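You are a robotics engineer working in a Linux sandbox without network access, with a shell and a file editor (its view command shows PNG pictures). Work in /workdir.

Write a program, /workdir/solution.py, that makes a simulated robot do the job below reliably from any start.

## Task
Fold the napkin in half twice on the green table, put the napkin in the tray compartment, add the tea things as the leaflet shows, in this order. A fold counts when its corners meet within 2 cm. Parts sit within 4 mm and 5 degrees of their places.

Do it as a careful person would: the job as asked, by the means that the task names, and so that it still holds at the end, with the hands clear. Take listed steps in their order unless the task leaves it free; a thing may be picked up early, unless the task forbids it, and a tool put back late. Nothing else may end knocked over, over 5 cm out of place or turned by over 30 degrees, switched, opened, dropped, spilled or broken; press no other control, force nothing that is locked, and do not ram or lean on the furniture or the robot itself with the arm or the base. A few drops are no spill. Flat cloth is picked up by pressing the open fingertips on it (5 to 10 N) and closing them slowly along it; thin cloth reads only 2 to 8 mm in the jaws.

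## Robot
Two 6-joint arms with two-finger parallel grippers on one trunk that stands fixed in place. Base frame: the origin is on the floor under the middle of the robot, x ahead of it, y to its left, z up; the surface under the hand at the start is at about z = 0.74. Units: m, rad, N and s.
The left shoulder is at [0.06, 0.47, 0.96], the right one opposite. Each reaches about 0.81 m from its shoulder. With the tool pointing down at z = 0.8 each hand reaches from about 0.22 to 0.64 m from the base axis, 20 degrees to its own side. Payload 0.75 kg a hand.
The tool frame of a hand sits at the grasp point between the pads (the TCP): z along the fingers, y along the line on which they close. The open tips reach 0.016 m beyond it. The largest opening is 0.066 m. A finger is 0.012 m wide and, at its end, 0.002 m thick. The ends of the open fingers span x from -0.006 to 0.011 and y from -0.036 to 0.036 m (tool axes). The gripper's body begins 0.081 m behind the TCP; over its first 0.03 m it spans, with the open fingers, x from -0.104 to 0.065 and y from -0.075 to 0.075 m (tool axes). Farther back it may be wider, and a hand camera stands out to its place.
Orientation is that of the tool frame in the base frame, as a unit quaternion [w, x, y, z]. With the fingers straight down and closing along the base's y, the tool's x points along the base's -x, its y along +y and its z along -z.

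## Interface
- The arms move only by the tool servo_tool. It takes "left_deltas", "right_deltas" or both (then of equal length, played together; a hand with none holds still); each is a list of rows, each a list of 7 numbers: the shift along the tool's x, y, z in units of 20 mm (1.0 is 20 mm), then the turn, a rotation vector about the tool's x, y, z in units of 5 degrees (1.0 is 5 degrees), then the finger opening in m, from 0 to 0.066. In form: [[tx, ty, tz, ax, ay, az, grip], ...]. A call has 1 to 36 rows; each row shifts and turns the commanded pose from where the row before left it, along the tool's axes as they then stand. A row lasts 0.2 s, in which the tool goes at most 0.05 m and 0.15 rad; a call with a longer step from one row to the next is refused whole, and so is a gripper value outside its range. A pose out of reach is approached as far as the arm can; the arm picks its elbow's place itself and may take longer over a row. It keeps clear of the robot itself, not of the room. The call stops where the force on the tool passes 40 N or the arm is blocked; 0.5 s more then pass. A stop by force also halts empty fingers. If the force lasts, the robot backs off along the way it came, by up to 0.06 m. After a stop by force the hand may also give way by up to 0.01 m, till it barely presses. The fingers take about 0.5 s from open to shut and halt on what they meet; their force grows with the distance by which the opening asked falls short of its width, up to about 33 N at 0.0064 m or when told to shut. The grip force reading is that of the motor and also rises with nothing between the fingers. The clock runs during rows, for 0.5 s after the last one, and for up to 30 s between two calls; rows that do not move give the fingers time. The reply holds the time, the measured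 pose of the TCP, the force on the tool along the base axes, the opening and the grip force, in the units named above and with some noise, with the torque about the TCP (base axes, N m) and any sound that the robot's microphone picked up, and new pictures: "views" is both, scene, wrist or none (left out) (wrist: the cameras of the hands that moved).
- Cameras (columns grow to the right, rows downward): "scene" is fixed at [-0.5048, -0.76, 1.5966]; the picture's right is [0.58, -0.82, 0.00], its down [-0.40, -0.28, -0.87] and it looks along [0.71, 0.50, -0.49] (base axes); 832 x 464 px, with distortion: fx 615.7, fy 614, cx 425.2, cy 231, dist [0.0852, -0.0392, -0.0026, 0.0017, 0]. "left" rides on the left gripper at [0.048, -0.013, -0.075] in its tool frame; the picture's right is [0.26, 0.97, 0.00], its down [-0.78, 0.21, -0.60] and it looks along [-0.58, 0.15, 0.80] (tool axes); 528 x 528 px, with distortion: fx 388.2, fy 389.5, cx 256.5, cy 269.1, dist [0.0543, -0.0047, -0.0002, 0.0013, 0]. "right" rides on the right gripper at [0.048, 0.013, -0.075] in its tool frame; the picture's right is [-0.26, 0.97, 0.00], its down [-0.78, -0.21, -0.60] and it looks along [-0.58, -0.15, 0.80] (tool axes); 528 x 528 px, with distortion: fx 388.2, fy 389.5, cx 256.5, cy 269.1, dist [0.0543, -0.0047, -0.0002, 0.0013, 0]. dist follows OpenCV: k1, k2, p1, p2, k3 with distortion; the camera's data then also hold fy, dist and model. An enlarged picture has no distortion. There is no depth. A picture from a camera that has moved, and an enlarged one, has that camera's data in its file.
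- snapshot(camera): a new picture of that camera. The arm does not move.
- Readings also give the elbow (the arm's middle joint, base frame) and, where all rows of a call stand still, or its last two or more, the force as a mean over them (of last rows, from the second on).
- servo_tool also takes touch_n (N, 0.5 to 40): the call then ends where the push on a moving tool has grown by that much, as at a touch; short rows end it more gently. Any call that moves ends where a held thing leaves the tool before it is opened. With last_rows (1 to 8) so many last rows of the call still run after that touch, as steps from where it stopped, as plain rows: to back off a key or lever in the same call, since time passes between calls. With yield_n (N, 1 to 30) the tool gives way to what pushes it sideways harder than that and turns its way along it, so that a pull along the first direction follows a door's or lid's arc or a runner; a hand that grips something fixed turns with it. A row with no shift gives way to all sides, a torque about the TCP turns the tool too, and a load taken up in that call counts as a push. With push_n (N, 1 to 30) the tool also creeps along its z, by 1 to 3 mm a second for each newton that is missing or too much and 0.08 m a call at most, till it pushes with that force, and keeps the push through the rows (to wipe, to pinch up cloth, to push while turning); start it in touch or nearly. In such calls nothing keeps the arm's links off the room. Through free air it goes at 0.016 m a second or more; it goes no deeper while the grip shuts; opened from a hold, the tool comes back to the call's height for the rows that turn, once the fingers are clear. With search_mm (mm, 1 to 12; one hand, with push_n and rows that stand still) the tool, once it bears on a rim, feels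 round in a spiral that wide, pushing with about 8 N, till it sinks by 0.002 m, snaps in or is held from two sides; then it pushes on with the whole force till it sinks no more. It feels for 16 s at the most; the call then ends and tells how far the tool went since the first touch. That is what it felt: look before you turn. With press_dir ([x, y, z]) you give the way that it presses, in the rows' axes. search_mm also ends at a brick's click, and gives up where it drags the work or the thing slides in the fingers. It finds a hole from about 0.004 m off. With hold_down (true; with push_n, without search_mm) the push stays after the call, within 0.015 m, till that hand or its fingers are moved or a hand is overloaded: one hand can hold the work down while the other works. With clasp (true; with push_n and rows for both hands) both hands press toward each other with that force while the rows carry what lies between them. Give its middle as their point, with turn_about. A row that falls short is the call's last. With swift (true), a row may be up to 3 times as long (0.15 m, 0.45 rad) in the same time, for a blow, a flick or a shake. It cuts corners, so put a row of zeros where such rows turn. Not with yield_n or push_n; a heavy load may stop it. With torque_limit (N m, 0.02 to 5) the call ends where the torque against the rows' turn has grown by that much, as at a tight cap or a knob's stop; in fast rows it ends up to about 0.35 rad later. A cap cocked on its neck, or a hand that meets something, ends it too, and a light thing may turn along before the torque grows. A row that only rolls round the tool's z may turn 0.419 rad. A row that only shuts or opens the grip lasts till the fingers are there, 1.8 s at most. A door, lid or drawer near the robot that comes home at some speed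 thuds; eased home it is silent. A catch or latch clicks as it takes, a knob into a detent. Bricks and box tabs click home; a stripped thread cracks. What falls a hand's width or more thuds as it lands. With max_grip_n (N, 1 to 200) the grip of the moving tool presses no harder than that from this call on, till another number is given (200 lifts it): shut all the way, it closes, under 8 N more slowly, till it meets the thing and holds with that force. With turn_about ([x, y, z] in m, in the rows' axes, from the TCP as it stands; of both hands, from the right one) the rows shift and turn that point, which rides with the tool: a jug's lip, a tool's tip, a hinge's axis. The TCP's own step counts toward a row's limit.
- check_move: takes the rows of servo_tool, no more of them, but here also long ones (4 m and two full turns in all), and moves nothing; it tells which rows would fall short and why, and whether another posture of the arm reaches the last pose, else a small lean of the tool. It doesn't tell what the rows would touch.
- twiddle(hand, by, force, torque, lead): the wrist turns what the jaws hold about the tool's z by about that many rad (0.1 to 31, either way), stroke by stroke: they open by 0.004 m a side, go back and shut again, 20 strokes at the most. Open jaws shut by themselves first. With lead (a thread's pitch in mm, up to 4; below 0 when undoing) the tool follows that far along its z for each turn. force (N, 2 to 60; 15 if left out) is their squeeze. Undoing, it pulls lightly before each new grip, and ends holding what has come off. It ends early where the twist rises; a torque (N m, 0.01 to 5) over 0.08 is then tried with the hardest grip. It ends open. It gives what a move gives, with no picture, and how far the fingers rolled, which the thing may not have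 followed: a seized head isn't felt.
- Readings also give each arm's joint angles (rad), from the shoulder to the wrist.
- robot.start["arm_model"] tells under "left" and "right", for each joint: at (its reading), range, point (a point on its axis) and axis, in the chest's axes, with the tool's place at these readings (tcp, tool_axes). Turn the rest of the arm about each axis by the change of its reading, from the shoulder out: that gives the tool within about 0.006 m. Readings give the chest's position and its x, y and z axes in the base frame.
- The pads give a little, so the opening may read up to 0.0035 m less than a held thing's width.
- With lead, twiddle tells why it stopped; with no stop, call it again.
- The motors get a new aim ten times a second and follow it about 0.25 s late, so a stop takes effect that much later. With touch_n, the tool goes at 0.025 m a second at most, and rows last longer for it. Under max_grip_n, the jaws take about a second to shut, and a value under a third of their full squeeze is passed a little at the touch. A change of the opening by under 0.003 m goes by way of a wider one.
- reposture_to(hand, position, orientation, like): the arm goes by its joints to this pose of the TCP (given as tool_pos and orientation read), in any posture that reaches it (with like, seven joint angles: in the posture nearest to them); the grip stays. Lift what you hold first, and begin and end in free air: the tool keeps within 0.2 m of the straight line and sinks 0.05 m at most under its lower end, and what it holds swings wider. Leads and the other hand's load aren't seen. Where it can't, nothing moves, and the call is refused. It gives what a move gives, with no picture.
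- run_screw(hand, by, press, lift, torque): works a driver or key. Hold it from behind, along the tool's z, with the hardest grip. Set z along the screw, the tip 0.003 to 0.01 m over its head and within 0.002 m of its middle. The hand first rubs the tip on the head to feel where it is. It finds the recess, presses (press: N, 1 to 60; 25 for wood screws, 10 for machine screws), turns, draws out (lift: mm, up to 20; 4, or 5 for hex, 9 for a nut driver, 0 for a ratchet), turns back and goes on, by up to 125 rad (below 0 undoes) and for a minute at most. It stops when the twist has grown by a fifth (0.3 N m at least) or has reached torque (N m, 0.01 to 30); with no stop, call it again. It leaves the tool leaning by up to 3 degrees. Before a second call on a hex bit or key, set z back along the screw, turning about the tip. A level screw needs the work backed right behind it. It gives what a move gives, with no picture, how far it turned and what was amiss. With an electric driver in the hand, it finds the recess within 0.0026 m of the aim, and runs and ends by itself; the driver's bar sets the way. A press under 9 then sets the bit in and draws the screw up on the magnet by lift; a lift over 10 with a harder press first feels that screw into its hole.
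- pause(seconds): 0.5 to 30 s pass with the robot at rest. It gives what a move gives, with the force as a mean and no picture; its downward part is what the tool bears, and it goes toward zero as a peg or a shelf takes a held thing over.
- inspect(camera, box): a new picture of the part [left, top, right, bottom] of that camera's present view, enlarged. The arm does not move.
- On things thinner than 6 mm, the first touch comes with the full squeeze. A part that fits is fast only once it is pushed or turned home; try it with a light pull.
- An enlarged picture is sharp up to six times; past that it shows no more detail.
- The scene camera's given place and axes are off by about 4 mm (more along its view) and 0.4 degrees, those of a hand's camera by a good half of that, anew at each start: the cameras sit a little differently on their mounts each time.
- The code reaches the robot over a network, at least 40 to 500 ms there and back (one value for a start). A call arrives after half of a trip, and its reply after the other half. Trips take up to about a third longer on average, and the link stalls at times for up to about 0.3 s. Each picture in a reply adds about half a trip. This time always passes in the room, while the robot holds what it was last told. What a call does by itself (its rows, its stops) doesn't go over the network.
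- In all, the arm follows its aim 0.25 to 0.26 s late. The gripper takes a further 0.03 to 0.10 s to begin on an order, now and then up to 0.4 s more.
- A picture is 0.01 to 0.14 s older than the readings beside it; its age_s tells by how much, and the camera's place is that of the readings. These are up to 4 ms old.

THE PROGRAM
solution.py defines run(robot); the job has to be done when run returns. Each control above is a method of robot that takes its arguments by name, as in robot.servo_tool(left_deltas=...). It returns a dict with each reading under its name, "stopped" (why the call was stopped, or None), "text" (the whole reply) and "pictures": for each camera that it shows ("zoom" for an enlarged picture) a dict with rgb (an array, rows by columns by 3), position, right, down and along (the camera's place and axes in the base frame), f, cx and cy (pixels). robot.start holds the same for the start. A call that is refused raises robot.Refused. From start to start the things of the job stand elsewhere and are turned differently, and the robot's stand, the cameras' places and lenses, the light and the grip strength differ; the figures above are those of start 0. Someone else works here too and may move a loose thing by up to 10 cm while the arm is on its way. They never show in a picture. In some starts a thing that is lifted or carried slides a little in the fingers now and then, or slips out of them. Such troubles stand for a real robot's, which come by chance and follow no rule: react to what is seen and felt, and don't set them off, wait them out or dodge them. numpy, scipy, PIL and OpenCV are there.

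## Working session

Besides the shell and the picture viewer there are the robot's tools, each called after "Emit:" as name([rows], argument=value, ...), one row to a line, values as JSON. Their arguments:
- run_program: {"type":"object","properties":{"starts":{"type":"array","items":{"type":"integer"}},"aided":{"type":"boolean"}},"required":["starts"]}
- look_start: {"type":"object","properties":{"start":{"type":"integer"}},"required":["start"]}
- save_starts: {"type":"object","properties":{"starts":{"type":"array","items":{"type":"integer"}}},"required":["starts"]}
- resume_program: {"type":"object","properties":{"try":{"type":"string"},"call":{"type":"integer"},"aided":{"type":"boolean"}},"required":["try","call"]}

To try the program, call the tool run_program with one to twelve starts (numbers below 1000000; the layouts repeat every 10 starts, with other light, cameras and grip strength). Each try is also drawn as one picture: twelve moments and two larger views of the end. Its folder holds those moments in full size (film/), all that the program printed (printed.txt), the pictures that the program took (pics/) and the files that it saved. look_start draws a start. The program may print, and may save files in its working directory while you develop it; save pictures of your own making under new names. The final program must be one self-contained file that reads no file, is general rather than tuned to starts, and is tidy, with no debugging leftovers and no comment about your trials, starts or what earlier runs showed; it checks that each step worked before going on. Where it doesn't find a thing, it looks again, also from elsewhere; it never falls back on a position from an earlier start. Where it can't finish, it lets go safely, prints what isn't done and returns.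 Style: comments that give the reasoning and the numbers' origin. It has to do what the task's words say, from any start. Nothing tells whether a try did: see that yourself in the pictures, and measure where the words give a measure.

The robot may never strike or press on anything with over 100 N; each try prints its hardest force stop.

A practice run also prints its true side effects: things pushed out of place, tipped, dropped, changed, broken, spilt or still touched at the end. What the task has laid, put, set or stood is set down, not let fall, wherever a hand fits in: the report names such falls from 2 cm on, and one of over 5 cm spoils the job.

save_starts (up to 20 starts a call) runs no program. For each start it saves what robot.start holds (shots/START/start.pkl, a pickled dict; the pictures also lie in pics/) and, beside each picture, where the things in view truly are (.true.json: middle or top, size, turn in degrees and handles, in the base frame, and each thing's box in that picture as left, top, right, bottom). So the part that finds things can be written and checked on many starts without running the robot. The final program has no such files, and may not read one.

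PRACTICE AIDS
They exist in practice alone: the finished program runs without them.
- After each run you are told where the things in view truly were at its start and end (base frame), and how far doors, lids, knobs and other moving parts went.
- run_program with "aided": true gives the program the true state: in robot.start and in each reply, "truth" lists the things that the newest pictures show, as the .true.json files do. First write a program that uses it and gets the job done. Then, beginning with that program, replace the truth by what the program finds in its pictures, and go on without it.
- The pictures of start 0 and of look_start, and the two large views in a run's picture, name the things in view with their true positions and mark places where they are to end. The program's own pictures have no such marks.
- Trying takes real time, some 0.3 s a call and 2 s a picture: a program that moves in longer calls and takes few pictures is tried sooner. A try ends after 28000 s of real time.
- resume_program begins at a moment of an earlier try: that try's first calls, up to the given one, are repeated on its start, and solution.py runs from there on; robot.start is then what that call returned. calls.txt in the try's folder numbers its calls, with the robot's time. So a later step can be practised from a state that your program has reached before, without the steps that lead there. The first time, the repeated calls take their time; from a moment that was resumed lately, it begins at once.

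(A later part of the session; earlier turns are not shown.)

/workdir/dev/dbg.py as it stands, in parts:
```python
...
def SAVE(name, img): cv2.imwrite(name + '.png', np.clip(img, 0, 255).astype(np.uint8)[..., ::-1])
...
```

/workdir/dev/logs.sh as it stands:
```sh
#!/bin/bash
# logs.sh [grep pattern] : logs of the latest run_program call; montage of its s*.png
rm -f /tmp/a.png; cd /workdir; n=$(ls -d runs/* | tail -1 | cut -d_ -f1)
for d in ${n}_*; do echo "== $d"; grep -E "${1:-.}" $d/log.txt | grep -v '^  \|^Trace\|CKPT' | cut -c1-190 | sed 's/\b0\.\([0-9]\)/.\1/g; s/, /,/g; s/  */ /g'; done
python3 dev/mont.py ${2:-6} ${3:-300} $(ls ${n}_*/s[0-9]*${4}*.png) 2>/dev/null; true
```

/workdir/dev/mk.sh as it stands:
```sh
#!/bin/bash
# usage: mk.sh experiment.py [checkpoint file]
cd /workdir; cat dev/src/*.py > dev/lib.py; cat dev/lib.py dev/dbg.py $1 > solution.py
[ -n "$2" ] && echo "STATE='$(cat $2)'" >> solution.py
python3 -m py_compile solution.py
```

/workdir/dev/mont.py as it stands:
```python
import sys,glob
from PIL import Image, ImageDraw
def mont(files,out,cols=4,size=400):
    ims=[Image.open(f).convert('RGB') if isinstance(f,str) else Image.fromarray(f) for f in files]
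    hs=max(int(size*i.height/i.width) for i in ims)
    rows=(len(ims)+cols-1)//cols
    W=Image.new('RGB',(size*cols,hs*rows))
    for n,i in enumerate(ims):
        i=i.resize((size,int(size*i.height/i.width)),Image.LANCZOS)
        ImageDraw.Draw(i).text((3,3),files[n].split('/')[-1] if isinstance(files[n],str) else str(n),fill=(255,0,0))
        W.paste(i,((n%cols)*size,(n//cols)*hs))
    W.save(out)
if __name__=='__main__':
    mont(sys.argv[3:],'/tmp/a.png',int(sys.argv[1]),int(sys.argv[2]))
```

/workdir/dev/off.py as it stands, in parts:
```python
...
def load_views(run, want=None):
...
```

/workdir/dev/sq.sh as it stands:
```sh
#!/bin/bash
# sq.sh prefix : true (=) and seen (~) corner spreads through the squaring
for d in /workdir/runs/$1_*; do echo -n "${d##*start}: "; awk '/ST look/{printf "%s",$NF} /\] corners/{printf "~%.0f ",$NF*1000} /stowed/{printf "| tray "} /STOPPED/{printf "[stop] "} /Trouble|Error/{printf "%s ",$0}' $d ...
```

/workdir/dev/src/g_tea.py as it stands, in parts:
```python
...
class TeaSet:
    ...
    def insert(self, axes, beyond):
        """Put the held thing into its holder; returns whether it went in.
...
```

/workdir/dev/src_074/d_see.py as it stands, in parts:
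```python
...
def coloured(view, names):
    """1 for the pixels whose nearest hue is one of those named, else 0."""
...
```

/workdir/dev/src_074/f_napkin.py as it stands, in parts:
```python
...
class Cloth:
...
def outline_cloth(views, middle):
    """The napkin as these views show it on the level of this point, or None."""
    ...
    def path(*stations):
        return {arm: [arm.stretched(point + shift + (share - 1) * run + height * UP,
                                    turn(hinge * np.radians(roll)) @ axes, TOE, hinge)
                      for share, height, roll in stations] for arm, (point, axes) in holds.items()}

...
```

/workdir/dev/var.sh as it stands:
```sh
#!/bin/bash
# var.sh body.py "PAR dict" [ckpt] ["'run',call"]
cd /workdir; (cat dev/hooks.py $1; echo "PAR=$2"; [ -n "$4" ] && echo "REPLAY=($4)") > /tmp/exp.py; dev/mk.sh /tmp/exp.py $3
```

View /workdir/runs/074_start208/film.png

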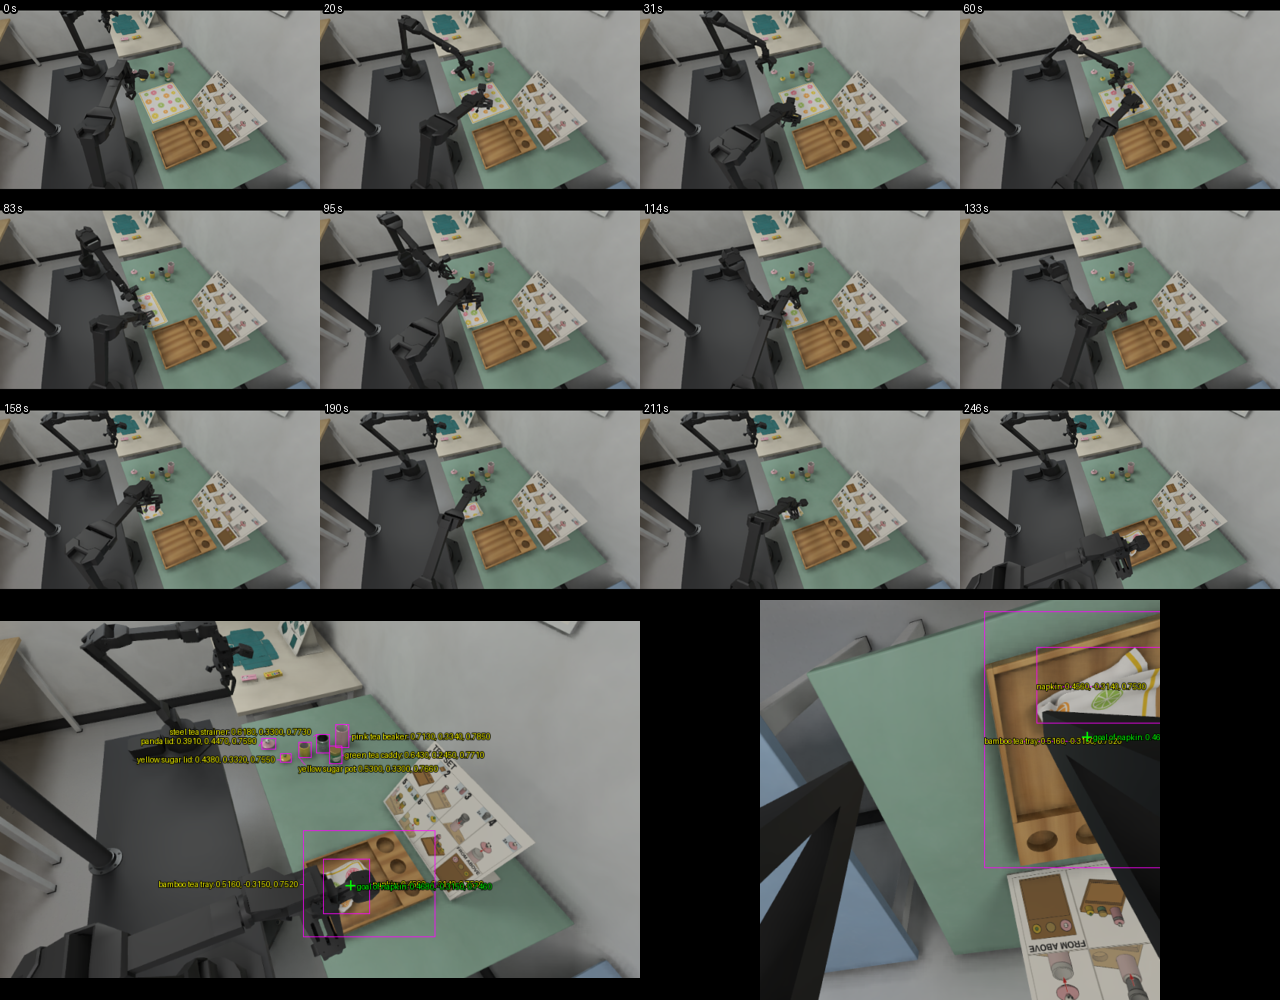

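View /workdir/runs/074_start203/film.png

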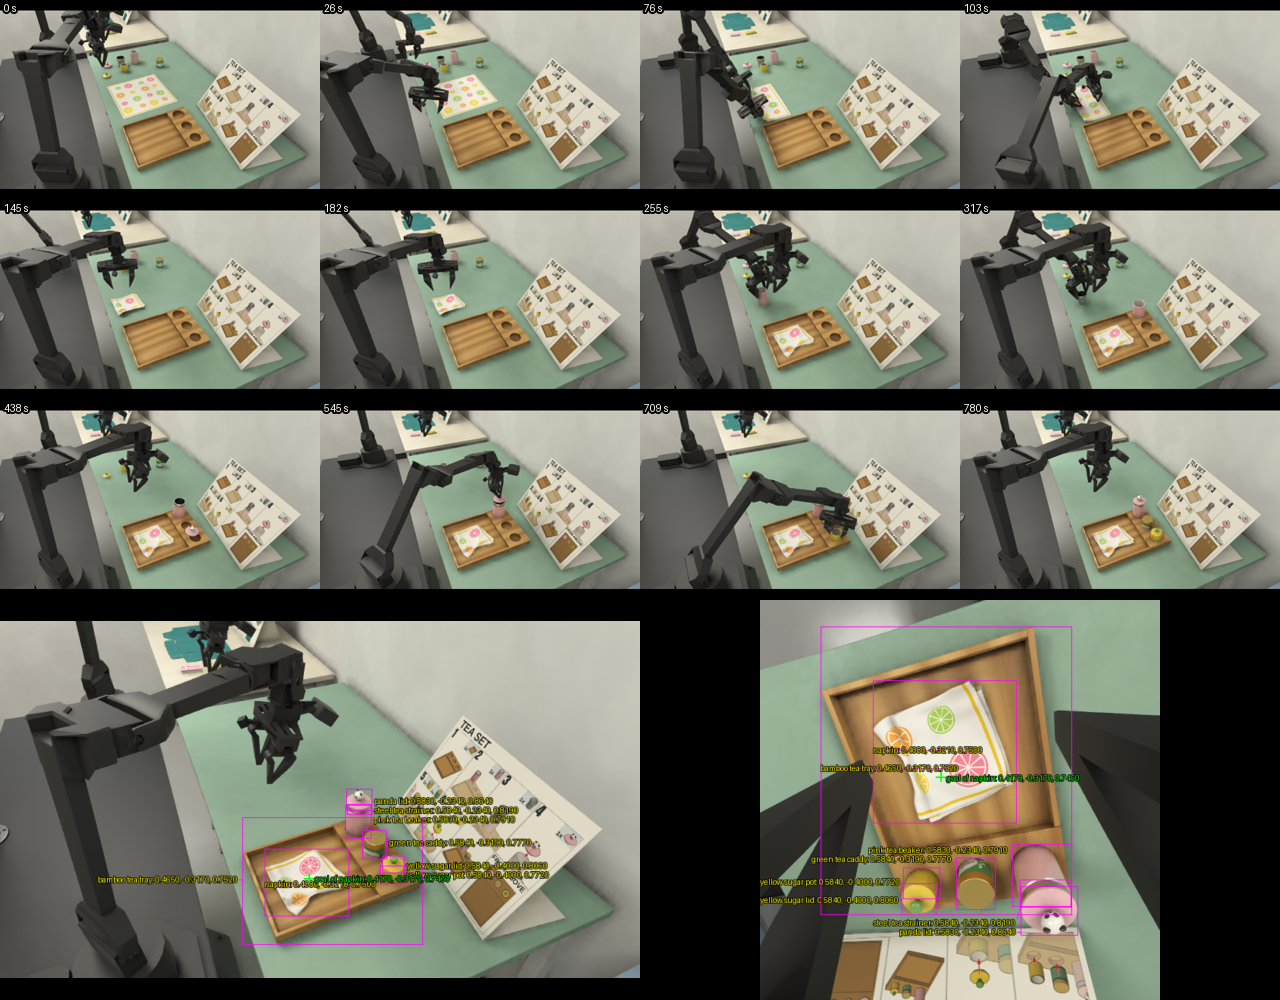

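```bash
cd /workdir/runs/074_start208; ls pics | grep png | tail -22 | tr '\n' ' '; tail -45 calls.txt | cut -c1-150
```

```text
023_left.png 024_right.png 027_zoom.png 030_left.png 031_right.png 035_left.png 036_right.png 056_left.png 057_right.png 064_right.png 065_left.png 088_left.png 089_right.png 093_right.png 095_right.png 108_right.png 111_right.png 113_left.png 114_right.png 118_right.png 120_right.png 137_right.png 68 153.2 s snapshot
69 153.9 s snapshot
70 158.0 s servo_tool
71 161.8 s servo_tool
72 162.2 s snapshot
73 166.3 s servo_tool
74 166.7 s snapshot
75 169.1 s servo_tool
76 170.7 s servo_tool
77 172.2 s servo_tool
78 173.6 s servo_tool
79 174.9 s servo_tool
80 176.7 s servo_tool
81 179.0 s servo_tool
82 180.7 s servo_tool
83 182.1 s servo_tool
84 185.5 s servo_tool
85 185.9 s snapshot
86 189.9 s servo_tool
87 190.3 s snapshot
88 194.9 s servo_tool
89 195.4 s snapshot
90 196.1 s snapshot
91 200.0 s servo_tool
92 203.5 s servo_tool
93 204.1 s snapshot
94 208.0 s servo_tool
95 208.5 s snapshot
96 210.6 s servo_tool
97 212.2 s servo_tool
98 213.6 s servo_tool
99 215.0 s servo_tool
100 216.3 s servo_tool
101 218.1 s servo_tool
102 220.6 s servo_tool
103 222.7 s servo_tool
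104 224.7 s servo_tool
105 231.3 s servo_tool
106 233.9 s servo_tool
107 236.5 s servo_tool
108 238.9 s servo_tool
109 239.3 s snapshot
110 241.6 s servo_tool
111 243.8 s servo_tool
112 245.9 s servo_tool
```

```bash
cd /workdir/runs/074_start208; python3 ../../dev/mont.py 3 528 pics/089_right.png pics/114_right.png pics/137_right.png; ls; ls ../074_start203; grep -v "servo_tool$\|snapshot$" ../074_*/calls.txt | head
```

```text
calls.txt
film
film.png
pics
printed.txt
solution.py
calls.txt
film
film.png
pics
printed.txt
solution.py
../074_start200/calls.txt:22 25.1 s inspect
../074_start201/calls.txt:22 27.0 s inspect
../074_start202/calls.txt:22 25.3 s inspect
../074_start203/calls.txt:22 30.4 s inspect
../074_start204/calls.txt:22 22.5 s inspect
../074_start205/calls.txt:22 27.5 s inspect
../074_start206/calls.txt:22 29.0 s inspect
../074_start207/calls.txt:22 25.2 s inspect
../074_start208/calls.txt:22 34.6 s inspect
../074_start209/calls.txt:22 23.4 s inspect
```

View /tmp/a.png

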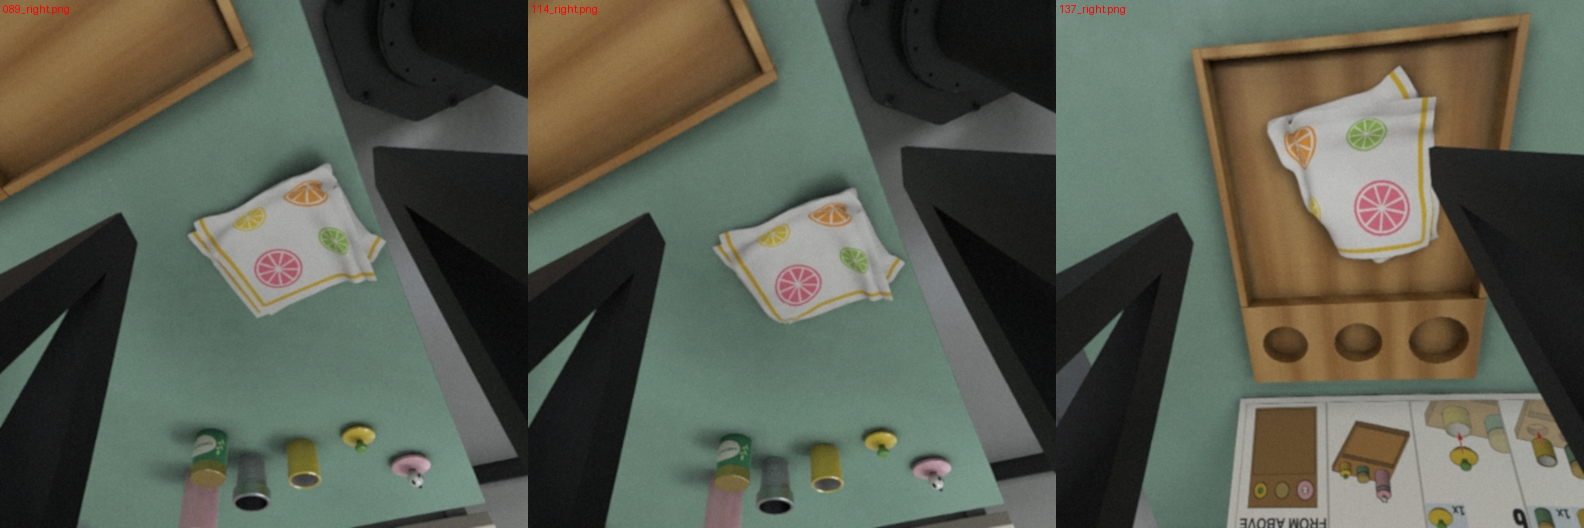

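```bash
cd /workdir/runs; cat > /tmp/t.py <<'E'
import glob,cv2,sys,json,numpy as np,os
os.system('rm -f /tmp/m_*')
for d in sorted(glob.glob('/workdir/runs/%s_*'%sys.argv[1])):
    f=sorted(glob.glob(d+'/pics/*right.png'))[-1]
    cv2.imwrite('/tmp/m_%s.png'%d.split('start')[1],cv2.imread(f))
E
python3 /tmp/t.py 074; python3 ../dev/mont.py 5 390 /tmp/m_*.png
```

```text
(no output)
```

View /tmp/a.png

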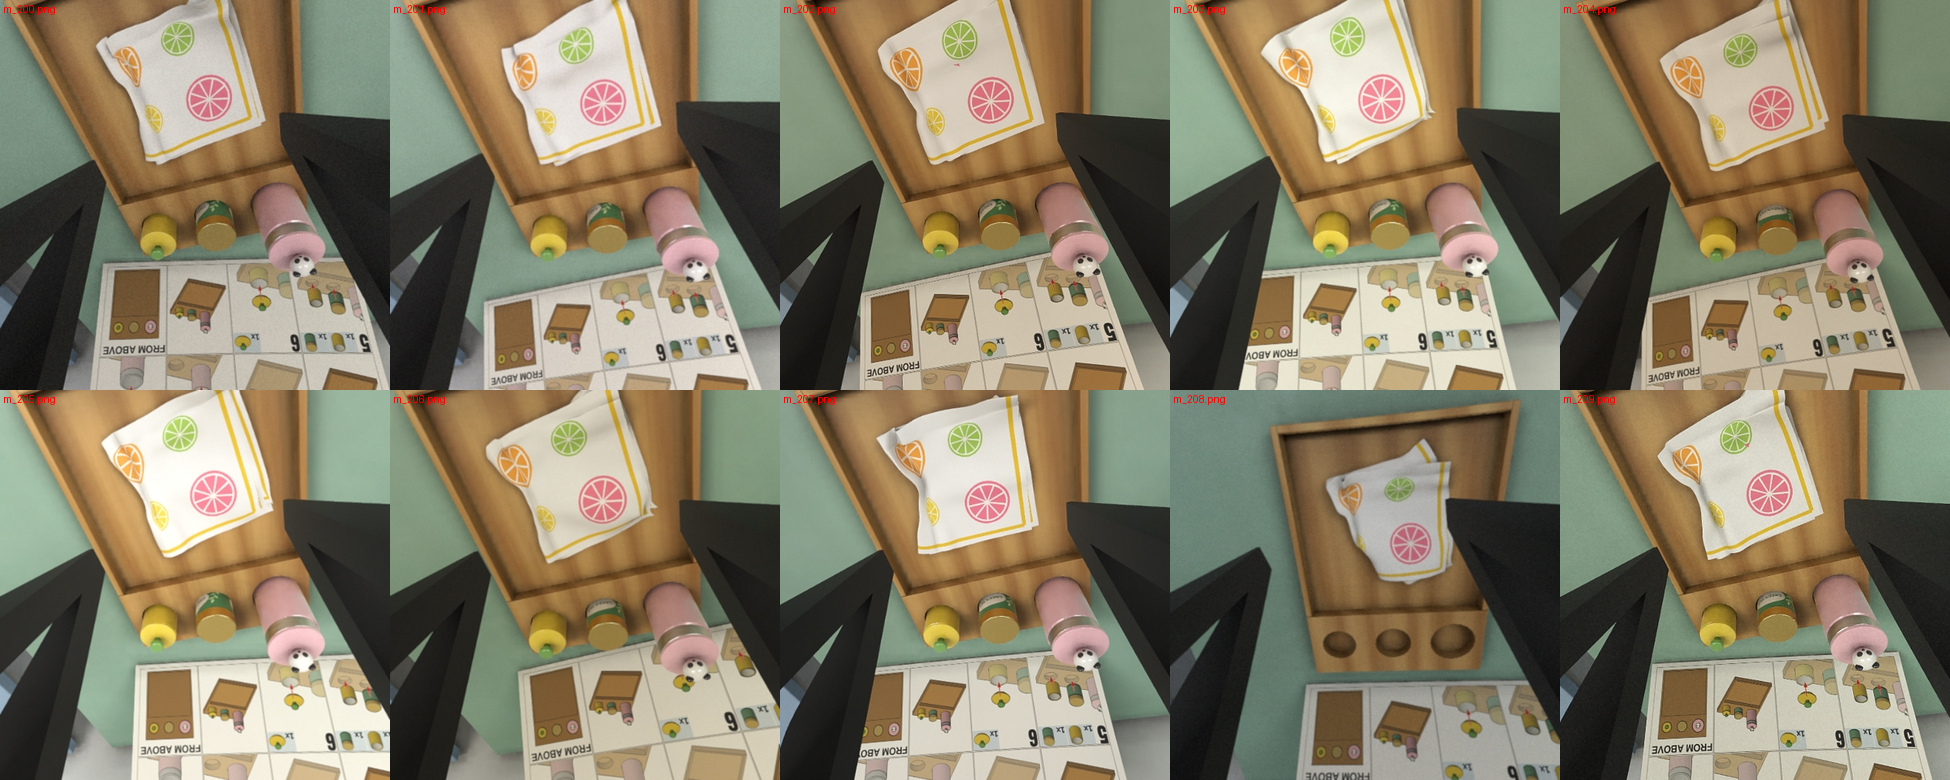

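```bash
cd /workdir; cat dev/e18b.py; dev/var.sh dev/e18b.py "dict(pic=0)"
```

```text
def main(robot):
    rig=Rig(robot); m=calibrate(rig)
    c=fold_napkin(rig,m); stow_napkin(rig,c)
```

Emit:
run_program(starts=[208,108,118,138,148,158,168,178], aided=true)

```text
start 208: the program ran to its end; ended at 216 s after 97 calls; force stops 0; side effects: none; picture: runs/075_start208/film.png
truly, at the start (base frame, m): napkin middle [0.524, 0.04, 0.74], its own corners [[0.356, 0.191, 0.74], [0.373, -0.128, 0.74], [0.692, -0.112, 0.74], [0.675, 0.208, 0.74]], 100% lying open; green table top [0.664, 0.0, 0.74], turned -90.0 degrees; tray compartment top [0.468, -0.315, 0.746], turned -90.0 degrees; pink tea beaker middle [0.713, 0.334, 0.785], turned -111.0 degrees; steel tea strainer middle [0.618, 0.33, 0.773], turned -75.0 degrees; panda lid middle [0.391, 0.447, 0.759], turned -68.0 degrees; green tea caddy middle [0.643, 0.245, 0.771], turned -85.0 degrees; yellow sugar pot middle [0.53, 0.33, 0.766], turned -115.0 degrees; yellow sugar lid middle [0.438, 0.332, 0.755], turned -86.0 degrees; pink sticker tin middle [0.434, 1.035, 0.748], turned -6.0 degrees
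truly, at the end (base frame, m): napkin middle [0.462, -0.326, 0.75], its own corners [[0.526, -0.242, 0.748], [0.514, -0.236, 0.746], [0.523, -0.241, 0.746], [0.522, -0.245, 0.748]], 21% lying open; green table top [0.664, 0.0, 0.74], turned -90.0 degrees; tray compartment top [0.468, -0.315, 0.746], turned -90.0 degrees; pink tea beaker middle [0.713, 0.334, 0.785], turned -111.0 degrees; steel tea strainer middle [0.618, 0.33, 0.773], turned -75.0 degrees; panda lid middle [0.391, 0.447, 0.759], turned -68.0 degrees; green tea caddy middle [0.643, 0.245, 0.771], turned -85.0 degrees; yellow sugar pot middle [0.53, 0.33, 0.766], turned -115.0 degrees; yellow sugar lid middle [0.438, 0.332, 0.755], turned -86.0 degrees; bamboo tea tray middle [0.516, -0.315, 0.752], turned -90.0 degrees; tea tray leaflet middle [0.824, -0.258, 0.873], turned -90.0 degrees

start 108: the program ran to its end; ended at 123 s after 71 calls; force stops 0; side effects: none; picture: runs/075_start108/film.png
truly, at the start (base frame, m): napkin middle [0.524, 0.04, 0.74], its own corners [[0.356, 0.191, 0.74], [0.373, -0.128, 0.74], [0.692, -0.111, 0.74], [0.675, 0.208, 0.74]], 100% lying open; green table top [0.664, 0.0, 0.74], turned -90.0 degrees; tray compartment top [0.468, -0.315, 0.746], turned -90.0 degrees; pink tea beaker middle [0.713, 0.335, 0.785], turned -111.0 degrees; steel tea strainer middle [0.618, 0.33, 0.773], turned -75.0 degrees; panda lid middle [0.39, 0.447, 0.759], turned -68.0 degrees; green tea caddy middle [0.643, 0.245, 0.771], turned -85.0 degrees; yellow sugar pot middle [0.53, 0.33, 0.766], turned -115.0 degrees; yellow sugar lid middle [0.438, 0.332, 0.755], turned -86.0 degrees
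truly, at the end (base frame, m): napkin middle [0.387, -0.028, 0.744], its own corners [[0.454, 0.059, 0.742], [0.455, 0.05, 0.741], [0.452, 0.05, 0.74], [0.453, 0.052, 0.743]], 22% lying open; green table top [0.664, 0.0, 0.74], turned -90.0 degrees; tray compartment top [0.468, -0.315, 0.746], turned -90.0 degrees; pink tea beaker middle [0.713, 0.335, 0.785], turned -111.0 degrees; steel tea strainer middle [0.618, 0.33, 0.773], turned -75.0 degrees; panda lid middle [0.39, 0.447, 0.759], turned -68.0 degrees; green tea caddy middle [0.643, 0.245, 0.771], turned -85.0 degrees; yellow sugar pot middle [0.53, 0.33, 0.766], turned -115.0 degrees; yellow sugar lid middle [0.438, 0.332, 0.755], turned -86.0 degrees; bamboo tea tray middle [0.516, -0.315, 0.752], turned -90.0 degrees; tea tray leaflet middle [0.825, -0.258, 0.873], turned -90.0 degrees
in fold_napkin
    raise Trouble("the napkin lies neither flat nor neatly folded")
<run_path>.Trouble: the napkin lies neither flat nor neatly folded

start 118: the program ran to its end; ended at 229 s after 109 calls; force stops 0; side effects: none; picture: runs/075_start118/film.png
truly, at the start (base frame, m): napkin middle [0.524, 0.04, 0.74], its own corners [[0.356, 0.191, 0.74], [0.373, -0.128, 0.74], [0.692, -0.111, 0.74], [0.675, 0.208, 0.74]], 100% lying open; green table top [0.664, 0.0, 0.74], turned -90.0 degrees; tray compartment top [0.468, -0.315, 0.746], turned -90.0 degrees; pink tea beaker middle [0.713, 0.335, 0.785], turned -111.0 degrees; steel tea strainer middle [0.618, 0.33, 0.773], turned -75.0 degrees; panda lid middle [0.39, 0.447, 0.759], turned -68.0 degrees; green tea caddy middle [0.643, 0.245, 0.771], turned -85.0 degrees; yellow sugar pot middle [0.53, 0.33, 0.766], turned -115.0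 degrees; yellow sugar lid middle [0.438, 0.332, 0.755], turned -86.0 degrees; bamboo tea tray middle [0.516, -0.315, 0.752], turned -90.0 degrees
truly, at the end (base frame, m): napkin middle [0.454, -0.315, 0.751], its own corners [[0.498, -0.227, 0.756], [0.49, -0.224, 0.755], [0.49, -0.225, 0.746], [0.504, -0.234, 0.753]], 21% lying open; green table top [0.664, 0.0, 0.74], turned -90.0 degrees; tray compartment top [0.468, -0.315, 0.746], turned -90.0 degrees; pink tea beaker middle [0.713, 0.335, 0.785], turned -111.0 degrees; steel tea strainer middle [0.618, 0.33, 0.773], turned -75.0 degrees; panda lid middle [0.39, 0.447, 0.759], turned -68.0 degrees; green tea caddy middle [0.643, 0.245, 0.771], turned -85.0 degrees; yellow sugar pot middle [0.53, 0.33, 0.766], turned -115.0 degrees; yellow sugar lid middle [0.438, 0.332, 0.755], turned -86.0 degrees; bamboo tea tray middle [0.516, -0.315, 0.752], turned -90.0 degrees; tea tray leaflet middle [0.825, -0.258, 0.873], turned -90.0 degrees

start 138: the program ran to its end; ended at 190 s after 107 calls; force stops 0; side effects: none; picture: runs/075_start138/film.png
truly, at the start (base frame, m): napkin middle [0.524, 0.04, 0.74], its own corners [[0.356, 0.191, 0.74], [0.373, -0.128, 0.74], [0.692, -0.112, 0.74], [0.675, 0.208, 0.74]], 100% lying open; green table top [0.664, 0.0, 0.74], turned -90.0 degrees; tray compartment top [0.468, -0.315, 0.746], turned -90.0 degrees; pink tea beaker middle [0.713, 0.334, 0.785], turned -111.0 degrees; steel tea strainer middle [0.618, 0.33, 0.773], turned -75.0 degrees; panda lid middle [0.391, 0.447, 0.759], turned -68.0 degrees; green tea caddy middle [0.643, 0.245, 0.771], turned -85.0 degrees; yellow sugar pot middle [0.53, 0.33, 0.766], turned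 -115.0 degrees; yellow sugar lid middle [0.438, 0.332, 0.755], turned -86.0 degrees; bamboo tea tray middle [0.516, -0.315, 0.752], turned -90.0 degrees
truly, at the end (base frame, m): napkin middle [0.457, -0.317, 0.751], its own corners [[0.51, -0.238, 0.747], [0.498, -0.235, 0.746], [0.51, -0.237, 0.746], [0.511, -0.242, 0.747]], 19% lying open; green table top [0.664, 0.0, 0.74], turned -90.0 degrees; tray compartment top [0.468, -0.315, 0.746], turned -90.0 degrees; pink tea beaker middle [0.713, 0.334, 0.785], turned -111.0 degrees; steel tea strainer middle [0.618, 0.33, 0.773], turned -75.0 degrees; panda lid middle [0.391, 0.447, 0.759], turned -68.0 degrees; green tea caddy middle [0.643, 0.245, 0.771], turned -85.0 degrees; yellow sugar pot middle [0.53, 0.33, 0.766], turned -115.0 degrees; yellow sugar lid middle [0.438, 0.332, 0.755], turned -86.0 degrees; bamboo tea tray middle [0.516, -0.315, 0.752], turned -90.0 degrees; tea tray leaflet middle [0.824, -0.258, 0.873], turned -90.0 degrees

start 148: the program ran to its end; ended at 194 s after 96 calls; force stops 0; side effects: none; picture: runs/075_start148/film.png
truly, at the start (base frame, m): napkin middle [0.524, 0.04, 0.74], its own corners [[0.356, 0.191, 0.74], [0.373, -0.128, 0.74], [0.692, -0.112, 0.74], [0.675, 0.208, 0.74]], 100% lying open; green table top [0.664, 0.0, 0.74], turned -90.0 degrees; tray compartment top [0.468, -0.315, 0.746], turned -90.0 degrees; pink tea beaker middle [0.713, 0.334, 0.785], turned -111.0 degrees; steel tea strainer middle [0.618, 0.33, 0.773], turned -75.0 degrees; panda lid middle [0.391, 0.447, 0.759], turned -68.0 degrees; green tea caddy middle [0.643, 0.245, 0.771], turned -85.0 degrees; yellow sugar pot middle [0.53, 0.33, 0.766],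 turned -115.0 degrees; yellow sugar lid middle [0.438, 0.332, 0.755], turned -86.0 degrees
truly, at the end (base frame, m): napkin middle [0.46, -0.313, 0.749], its own corners [[0.516, -0.22, 0.747], [0.519, -0.227, 0.746], [0.513, -0.225, 0.746], [0.518, -0.231, 0.747]], 21% lying open; green table top [0.664, 0.0, 0.74], turned -90.0 degrees; tray compartment top [0.468, -0.315, 0.746], turned -90.0 degrees; pink tea beaker middle [0.713, 0.334, 0.785], turned -111.0 degrees; steel tea strainer middle [0.618, 0.33, 0.773], turned -75.0 degrees; panda lid middle [0.391, 0.447, 0.759], turned -68.0 degrees; green tea caddy middle [0.643, 0.245, 0.771], turned -85.0 degrees; yellow sugar pot middle [0.53, 0.33, 0.766], turned -115.0 degrees; yellow sugar lid middle [0.438, 0.332, 0.755], turned -86.0 degrees; bamboo tea tray middle [0.516, -0.315, 0.752], turned -90.0 degrees; tea tray leaflet middle [0.824, -0.258, 0.873], turned -90.0 degrees

start 158: the program ran to its end; ended at 176 s after 98 calls; force stops 0; side effects: none; picture: runs/075_start158/film.png
truly, at the start (base frame, m): napkin middle [0.524, 0.04, 0.74], its own corners [[0.356, 0.191, 0.74], [0.373, -0.128, 0.74], [0.692, -0.112, 0.74], [0.675, 0.208, 0.74]], 100% lying open; green table top [0.664, 0.0, 0.74], turned -90.0 degrees; tray compartment top [0.468, -0.315, 0.746], turned -90.0 degrees; pink tea beaker middle [0.713, 0.334, 0.785], turned -111.0 degrees; steel tea strainer middle [0.618, 0.33, 0.773], turned -75.0 degrees; panda lid middle [0.391, 0.447, 0.759], turned -68.0 degrees; green tea caddy middle [0.643, 0.245, 0.771], turned -85.0 degrees; yellow sugar pot middle [0.53, 0.33, 0.766], turned -115.0 degrees; yellow sugar lid middle [0.438, 0.332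, 0.755], turned -86.0 degrees; bamboo tea tray middle [0.516, -0.315, 0.752], turned -90.0 degrees
truly, at the end (base frame, m): napkin middle [0.46, -0.32, 0.749], its own corners [[0.512, -0.231, 0.747], [0.523, -0.235, 0.747], [0.52, -0.235, 0.746], [0.515, -0.238, 0.748]], 21% lying open; green table top [0.664, 0.0, 0.74], turned -90.0 degrees; tray compartment top [0.468, -0.315, 0.746], turned -90.0 degrees; pink tea beaker middle [0.713, 0.334, 0.785], turned -111.0 degrees; steel tea strainer middle [0.618, 0.33, 0.773], turned -75.0 degrees; panda lid middle [0.391, 0.447, 0.759], turned -68.0 degrees; green tea caddy middle [0.643, 0.245, 0.771], turned -85.0 degrees; yellow sugar pot middle [0.53, 0.33, 0.766], turned -115.0 degrees; yellow sugar lid middle [0.438, 0.332, 0.755], turned -86.0 degrees; bamboo tea tray middle [0.516, -0.315, 0.752], turned -90.0 degrees; tea tray leaflet middle [0.824, -0.258, 0.873], turned -90.0 degrees

start 168: the program ran to its end; ended at 205 s after 106 calls; force stops 0; side effects: none; picture: runs/075_start168/film.png
truly, at the start (base frame, m): napkin middle [0.524, 0.04, 0.74], its own corners [[0.356, 0.191, 0.74], [0.373, -0.128, 0.74], [0.692, -0.112, 0.74], [0.675, 0.208, 0.74]], 100% lying open; green table top [0.664, 0.0, 0.74], turned -90.0 degrees; tray compartment top [0.468, -0.315, 0.746], turned -90.0 degrees; pink tea beaker middle [0.713, 0.334, 0.785], turned -111.0 degrees; steel tea strainer middle [0.618, 0.33, 0.773], turned -75.0 degrees; panda lid middle [0.391, 0.447, 0.759], turned -68.0 degrees; green tea caddy middle [0.643, 0.245, 0.771], turned -85.0 degrees; yellow sugar pot middle [0.53, 0.33, 0.766], turned -115.0 degrees; yellow sugar lid middle [0.438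, 0.332, 0.755], turned -86.0 degrees; pink sticker tin middle [0.434, 1.035, 0.748], turned -6.0 degrees
truly, at the end (base frame, m): napkin middle [0.46, -0.314, 0.75], its own corners [[0.52, -0.23, 0.746], [0.521, -0.236, 0.746], [0.516, -0.233, 0.746], [0.521, -0.242, 0.748]], 20% lying open; green table top [0.664, 0.0, 0.74], turned -90.0 degrees; tray compartment top [0.468, -0.315, 0.746], turned -90.0 degrees; pink tea beaker middle [0.713, 0.334, 0.785], turned -111.0 degrees; steel tea strainer middle [0.618, 0.33, 0.773], turned -75.0 degrees; panda lid middle [0.391, 0.447, 0.759], turned -68.0 degrees; green tea caddy middle [0.643, 0.245, 0.771], turned -85.0 degrees; yellow sugar pot middle [0.53, 0.33, 0.766], turned -115.0 degrees; yellow sugar lid middle [0.438, 0.332, 0.755], turned -86.0 degrees; bamboo tea tray middle [0.516, -0.315, 0.752], turned -90.0 degrees; tea tray leaflet middle [0.824, -0.258, 0.873], turned -90.0 degrees

start 178: the program ran to its end; ended at 183 s after 95 calls; force stops 0; side effects: none; picture: runs/075_start178/film.png
truly, at the start (base frame, m): napkin middle [0.524, 0.04, 0.74], its own corners [[0.356, 0.191, 0.74], [0.373, -0.128, 0.74], [0.692, -0.112, 0.74], [0.675, 0.208, 0.74]], 100% lying open; green table top [0.664, 0.0, 0.74], turned -90.0 degrees; tray compartment top [0.468, -0.315, 0.746], turned -90.0 degrees; pink tea beaker middle [0.713, 0.334, 0.785], turned -111.0 degrees; steel tea strainer middle [0.618, 0.33, 0.773], turned -75.0 degrees; panda lid middle [0.391, 0.447, 0.759], turned -68.0 degrees; green tea caddy middle [0.643, 0.245, 0.771], turned -85.0 degrees; yellow sugar pot middle [0.53, 0.33, 0.766], turned -115.0 degrees; yellow sugar lid middle [0.438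, 0.332, 0.755], turned -86.0 degrees; pink sticker tin middle [0.434, 1.035, 0.748], turned -6.0 degrees; bamboo tea tray middle [0.516, -0.315, 0.752], turned -90.0 degrees
truly, at the end (base frame, m): napkin middle [0.46, -0.319, 0.749], its own corners [[0.527, -0.234, 0.747], [0.524, -0.234, 0.746], [0.514, -0.233, 0.746], [0.527, -0.244, 0.747]], 22% lying open; green table top [0.664, 0.0, 0.74], turned -90.0 degrees; tray compartment top [0.468, -0.315, 0.746], turned -90.0 degrees; pink tea beaker middle [0.713, 0.334, 0.785], turned -111.0 degrees; steel tea strainer middle [0.618, 0.33, 0.773], turned -75.0 degrees; panda lid middle [0.391, 0.447, 0.759], turned -68.0 degrees; green tea caddy middle [0.643, 0.245, 0.771], turned -85.0 degrees; yellow sugar pot middle [0.53, 0.33, 0.766], turned -115.0 degrees; yellow sugar lid middle [0.438, 0.332, 0.755], turned -86.0 degrees; bamboo tea tray middle [0.516, -0.315, 0.752], turned -90.0 degrees; tea tray leaflet middle [0.824, -0.258, 0.873], turned -90.0 degrees
```

```bash
cd /workdir; dev/logs.sh "\] cloth|stowed|STOPP|pinch|\] up|\] down" 6 300 cloth | head -120; dev/sq.sh 075; cd runs; L=""; for d in 075_*; do L="$L $(ls $d/s*cloth.png | sed -n 2p)"; done;  for d in 075_*; do L="$L $(ls $d/s*tray.png 2>/dev/null| tail -1)"; done; python3 ../dev/mont.py 8 240 $L
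```

```text
== runs/075_start108
[25 40s] cloth [.5248 .0372 .7417] 2.8606 .3213 .3207 .9981 0
[37 57s] pinch [(.0016,30.6),(.0016,29.9)]
[38 61s] up [(.0016,30.4),(.0016,29.6)]
[39 68s] down [(.0016,30.1),(.0016,30.0)]
[44 74s] cloth [.3956 .0021 .7417] 2.783 .1492 .3212 .973 1
[59 102s] pinch [(.0022,12.3),(.0022,16.6)]
[60 106s] up [(.0022,12.1),(.0022,16.1)]
[61 112s] down [(.0022,11.9),(.0022,15.9)]
[71 122s] cloth [ .4518 -.0198 .7417] -6.953 .066 .1532 .7653 None
== runs/075_start118
[25 46s] cloth [.5259 .0377 .7411] 2.716 .3215 .3205 .9977 0
[37 66s] pinch [(.0015,32.7),(.0015,32.8)]
[38 70s] up [(.0015,32.8),(.0015,33.0)]
[39 77s] down [(.0015,32.9),(.0015,33.0)]
[44 84s] cloth [.3964 .0037 .7411] 2.2762 .1493 .3203 .9793 1
[59 120s] pinch [(.0019,18.4),(.0022,10.3)]
[60 124s] up [(.0019,18.2),(.0022,10.4)]
[61 131s] down [(.0019,18.1),(.0022,10.3)]
[68 145s] cloth [ .3936 -.0217 .7411] 4.7636 .1475 .1531 .9061 2
[100 207s] pinch [(.0019,15.4)]
[101 213s] down .0019 15.0
[105 220s] stowed [-.0093 .0057 0. ] 11.9621 .1502 .151 .9345 2
== runs/075_start138
[25 39s] cloth [.5254 .0374 .7409] 2.7795 .3215 .3212 .9978 0
[36 53s] pinch [(.0016,32.3),(.0016,33.2)]
[37 57s] up [(.0016,33.0),(.0016,33.0)]
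[38 64s] down [(.0016,34.0),(.0016,32.2)]
[43 71s] cloth [.3979 .0008 .7409] 2.5224 .1465 .3219 .9802 1
[58 95s] pinch [(.0019,18.3),(.0021,18.1)]
[59 100s] up [(.0019,18.5),(.0019,17.7)]
[60 106s] down [(.0019,18.7),(.0021,17.7)]
[67 119s] cloth [ .3985 -.0166 .7409] .0 .145 .145 .914 2
[98 170s] pinch [(.0022,10.4)]
[99 177s] down .0022 10.5
[103 183s] stowed [-.0023 -.0017 0. ] 7.5563 .1469 .1496 .9119 2
== runs/075_start148
[25 42s] cloth [.5251 .0369 .7411] 2.6437 .3216 .3201 .9962 0
[38 65s] pinch [(.0015,22.9),(.0017,33.0)]
[39 69s] up [(.0015,22.9),(.0017,33.4)]
[40 76s] down [(.0015,23.1),(.0017,32.7)]
[45 83s] cloth [.3965 .0023 .7411] 2.7091 .1541 .3212 .9648 1
[60 116s] pinch [(.002,16.1),(.0022,10.1)]
[61 120s] up [(.002,16.3),(.002,10.6)]
[62 126s] down [(.002,16.4),(.002,10.2)]
[69 141s] cloth [ .3884 -.0274 .7411] 9.2726 .1484 .1507 .9105 2
[87 174s] pinch [(.002,16.3)]
[88 180s] down .002 15.3
[92 187s] stowed [-.0053 .0038 0. ] 14.7436 .154 .1594 .9093 2
== runs/075_start158
[25 37s] cloth [.525 .0371 .7415] 2.8606 .3223 .3209 .9968 0
[38 54s] pinch [(.0018,21.9),(.0018,25.1)]
[39 57s] up [(.0018,21.8),(.0018,25.2)]
[40 64s] down [(.0018,21.6),(.0018,24.8)]
[45 71s] cloth [.3974 .0026 .7415] 1.5179 .1487 .3203 .9757 1
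[60 97s] pinch [(.0021,10.6),(.0021,15.2)]
[61 101s] up [(.0021,11.0),(.0021,15.2)]
[62 107s] down [(.0021,10.6),(.0021,15.3)]
[69 125s] cloth [ .3928 -.0193 .7415] 3.6412 .1511 .1409 .9186 2
[85 152s] STOPPED stopped in row 4 (right hand): the held thing left the tool; the commanded pose is now the measured one
[89 157s] pinch [(.0024,11.6)]
[90 163s] down .0024 12.3
[94 169s] stowed [-.0065 -.0032 0. ] 6.5056 .1607 .1449 .9222 2
== runs/075_start168
[25 43s] cloth [.525 .0372 .741 ] 2.6009 .3214 .3208 .9957 0
[37 60s] pinch [(.0016,33.0),(.0016,24.1)]
[38 64s] up [(.0016,33.2),(.0016,23.8)]
[39 71s] down [(.0016,32.9),(.0016,23.9)]
[44 78s] cloth [.3981 .0014 .741 ] 2.6453 .1469 .3239 .9772 1
[57 102s] pinch [(.0022,10.3),(.0024,10.2)]
[58 107s] up [(.0022,10.4),(.0022,10.1)]
[59 113s] down [(.0022,10.2),(.0022,10.4)]
[66 128s] cloth [ .3934 -.0198 .741 ] 2.8624 .1537 .1478 .9261 2
[97 184s] pinch [(.002,14.1)]
[98 190s] down .002 14.2
[102 197s] stowed [-.0026 .0024 0. ] 9.4623 .1491 .1522 .9216 2
== runs/075_start178
[25 43s] cloth [.5253 .0371 .7409] 2.7521 .3216 .3203 .998 0
[38 62s] pinch [(.0017,16.7),(.0017,15.9)]
[39 66s] up [(.0017,17.5),(.0017,16.1)]
[40 72s] down [(.0017,17.3),(.0017,16.3)]
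[45 79s] cloth [.4022 .0022 .7409] 3.5131 .1543 .3244 .9761 1
[60 106s] pinch [(.002,10.0),(.002,11.8)]
[61 111s] up [(.002,10.2),(.002,11.8)]
[62 117s] down [(.002,9.7),(.002,12.2)]
[69 130s] cloth [ .3968 -.0227 .7409] 6.2773 .1539 .1406 .9392 2
[86 162s] pinch [(.0024,10.2)]
[87 169s] down .0024 10.4
[91 176s] stowed [-.005 -.0017 0. ] 8.7462 .1556 .1506 .9681 2
== runs/075_start208
[25 52s] cloth [.526 .0374 .7413] 2.8191 .3218 .3211 .9973 0
[38 75s] pinch [(.0016,23.4),(.0016,33.4)]
[39 79s] up [(.0016,23.6),(.0016,32.9)]
[40 86s] down [(.0016,23.4),(.0016,33.2)]
[45 94s] cloth [.4029 .003 .7413] 3.0658 .148 .321 .9711 1
[60 126s] pinch [(.002,18.5),(.002,18.0)]
[61 131s] up [(.002,18.0),(.002,18.4)]
[62 137s] down [(.002,18.1),(.002,19.1)]
[69 152s] cloth [ .3975 -.0208 .7413] 3.9452 .1467 .1448 .9048 2
[88 193s] pinch [(.0022,10.8)]
[89 200s] down .0022 10.3
[93 207s] stowed [-.0002 -.006 0. ] 8.1301 .152 .156 .9164 2
108:     raise Trouble("the napkin lies neither flat nor neatly folded") <run_path>.Trouble: the napkin lies neither flat nor neatly folded 
118: =22~24 =10~9 | tray =18~10 
138: =27~29 =10~13 | tray =14~15 
148: =9~1 | tray =11~2 
158: =9~10 [stop] | tray =11~13 
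168: =18~19 =8~8 | tray =12~3 
178: =12~1 | tray =17~14 
208: =16~14 | tray =13~13 
```

View /tmp/a.png

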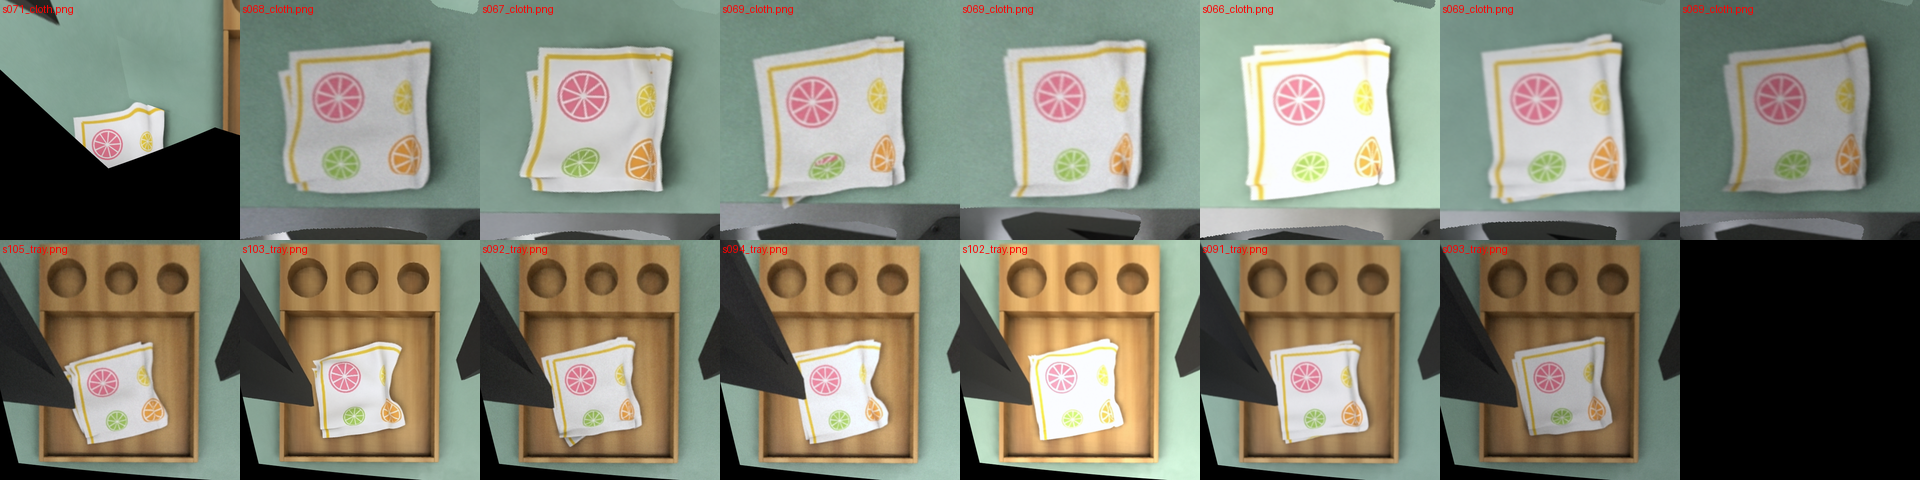

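```bash
cd /workdir/dev; cat > /tmp/t.py <<'E'
import sys,re; sys.path.insert(0,'/workdir/dev')
from off import *
pal=np.array([[255,255,255],[100,160,130],[255,150,200],[200,160,0],[255,255,0],[150,255,0],[0,120,0],[150,90,30]],np.float32)
os.system('rm -f /tmp/m_*')
V=load_views('/workdir/runs/075_start108',lambda d:d['n']>62)
for v in V:
    coloured(v,'grey'); print(v.n,v.camera,v.white)
    SAVE('/tmp/m_%d'%v.n,v.rgb); SAVE('/tmp/m_z%d'%v.n,pal[v.hues]*v.clear[...,None])
c=outline_cloth(V[:2],np.array([.3956,-.01,.7417])); print(c and (c.middle,c.depth,c.width))
E
python3 /tmp/t.py; python3 mont.py 4 450 /tmp/m_*
```

```text
67 left [1.0364 1.0096 0.951 ]
68 right [1.0731 1.0017 0.9216]
70 left [1.0364 1.0096 0.951 ]
71 right [1.0731 1.0017 0.9216]
(array([ 0.4483, -0.0191,  0.7417]), np.float64(0.054026168050853585), np.float64(0.15283214512923748))
```

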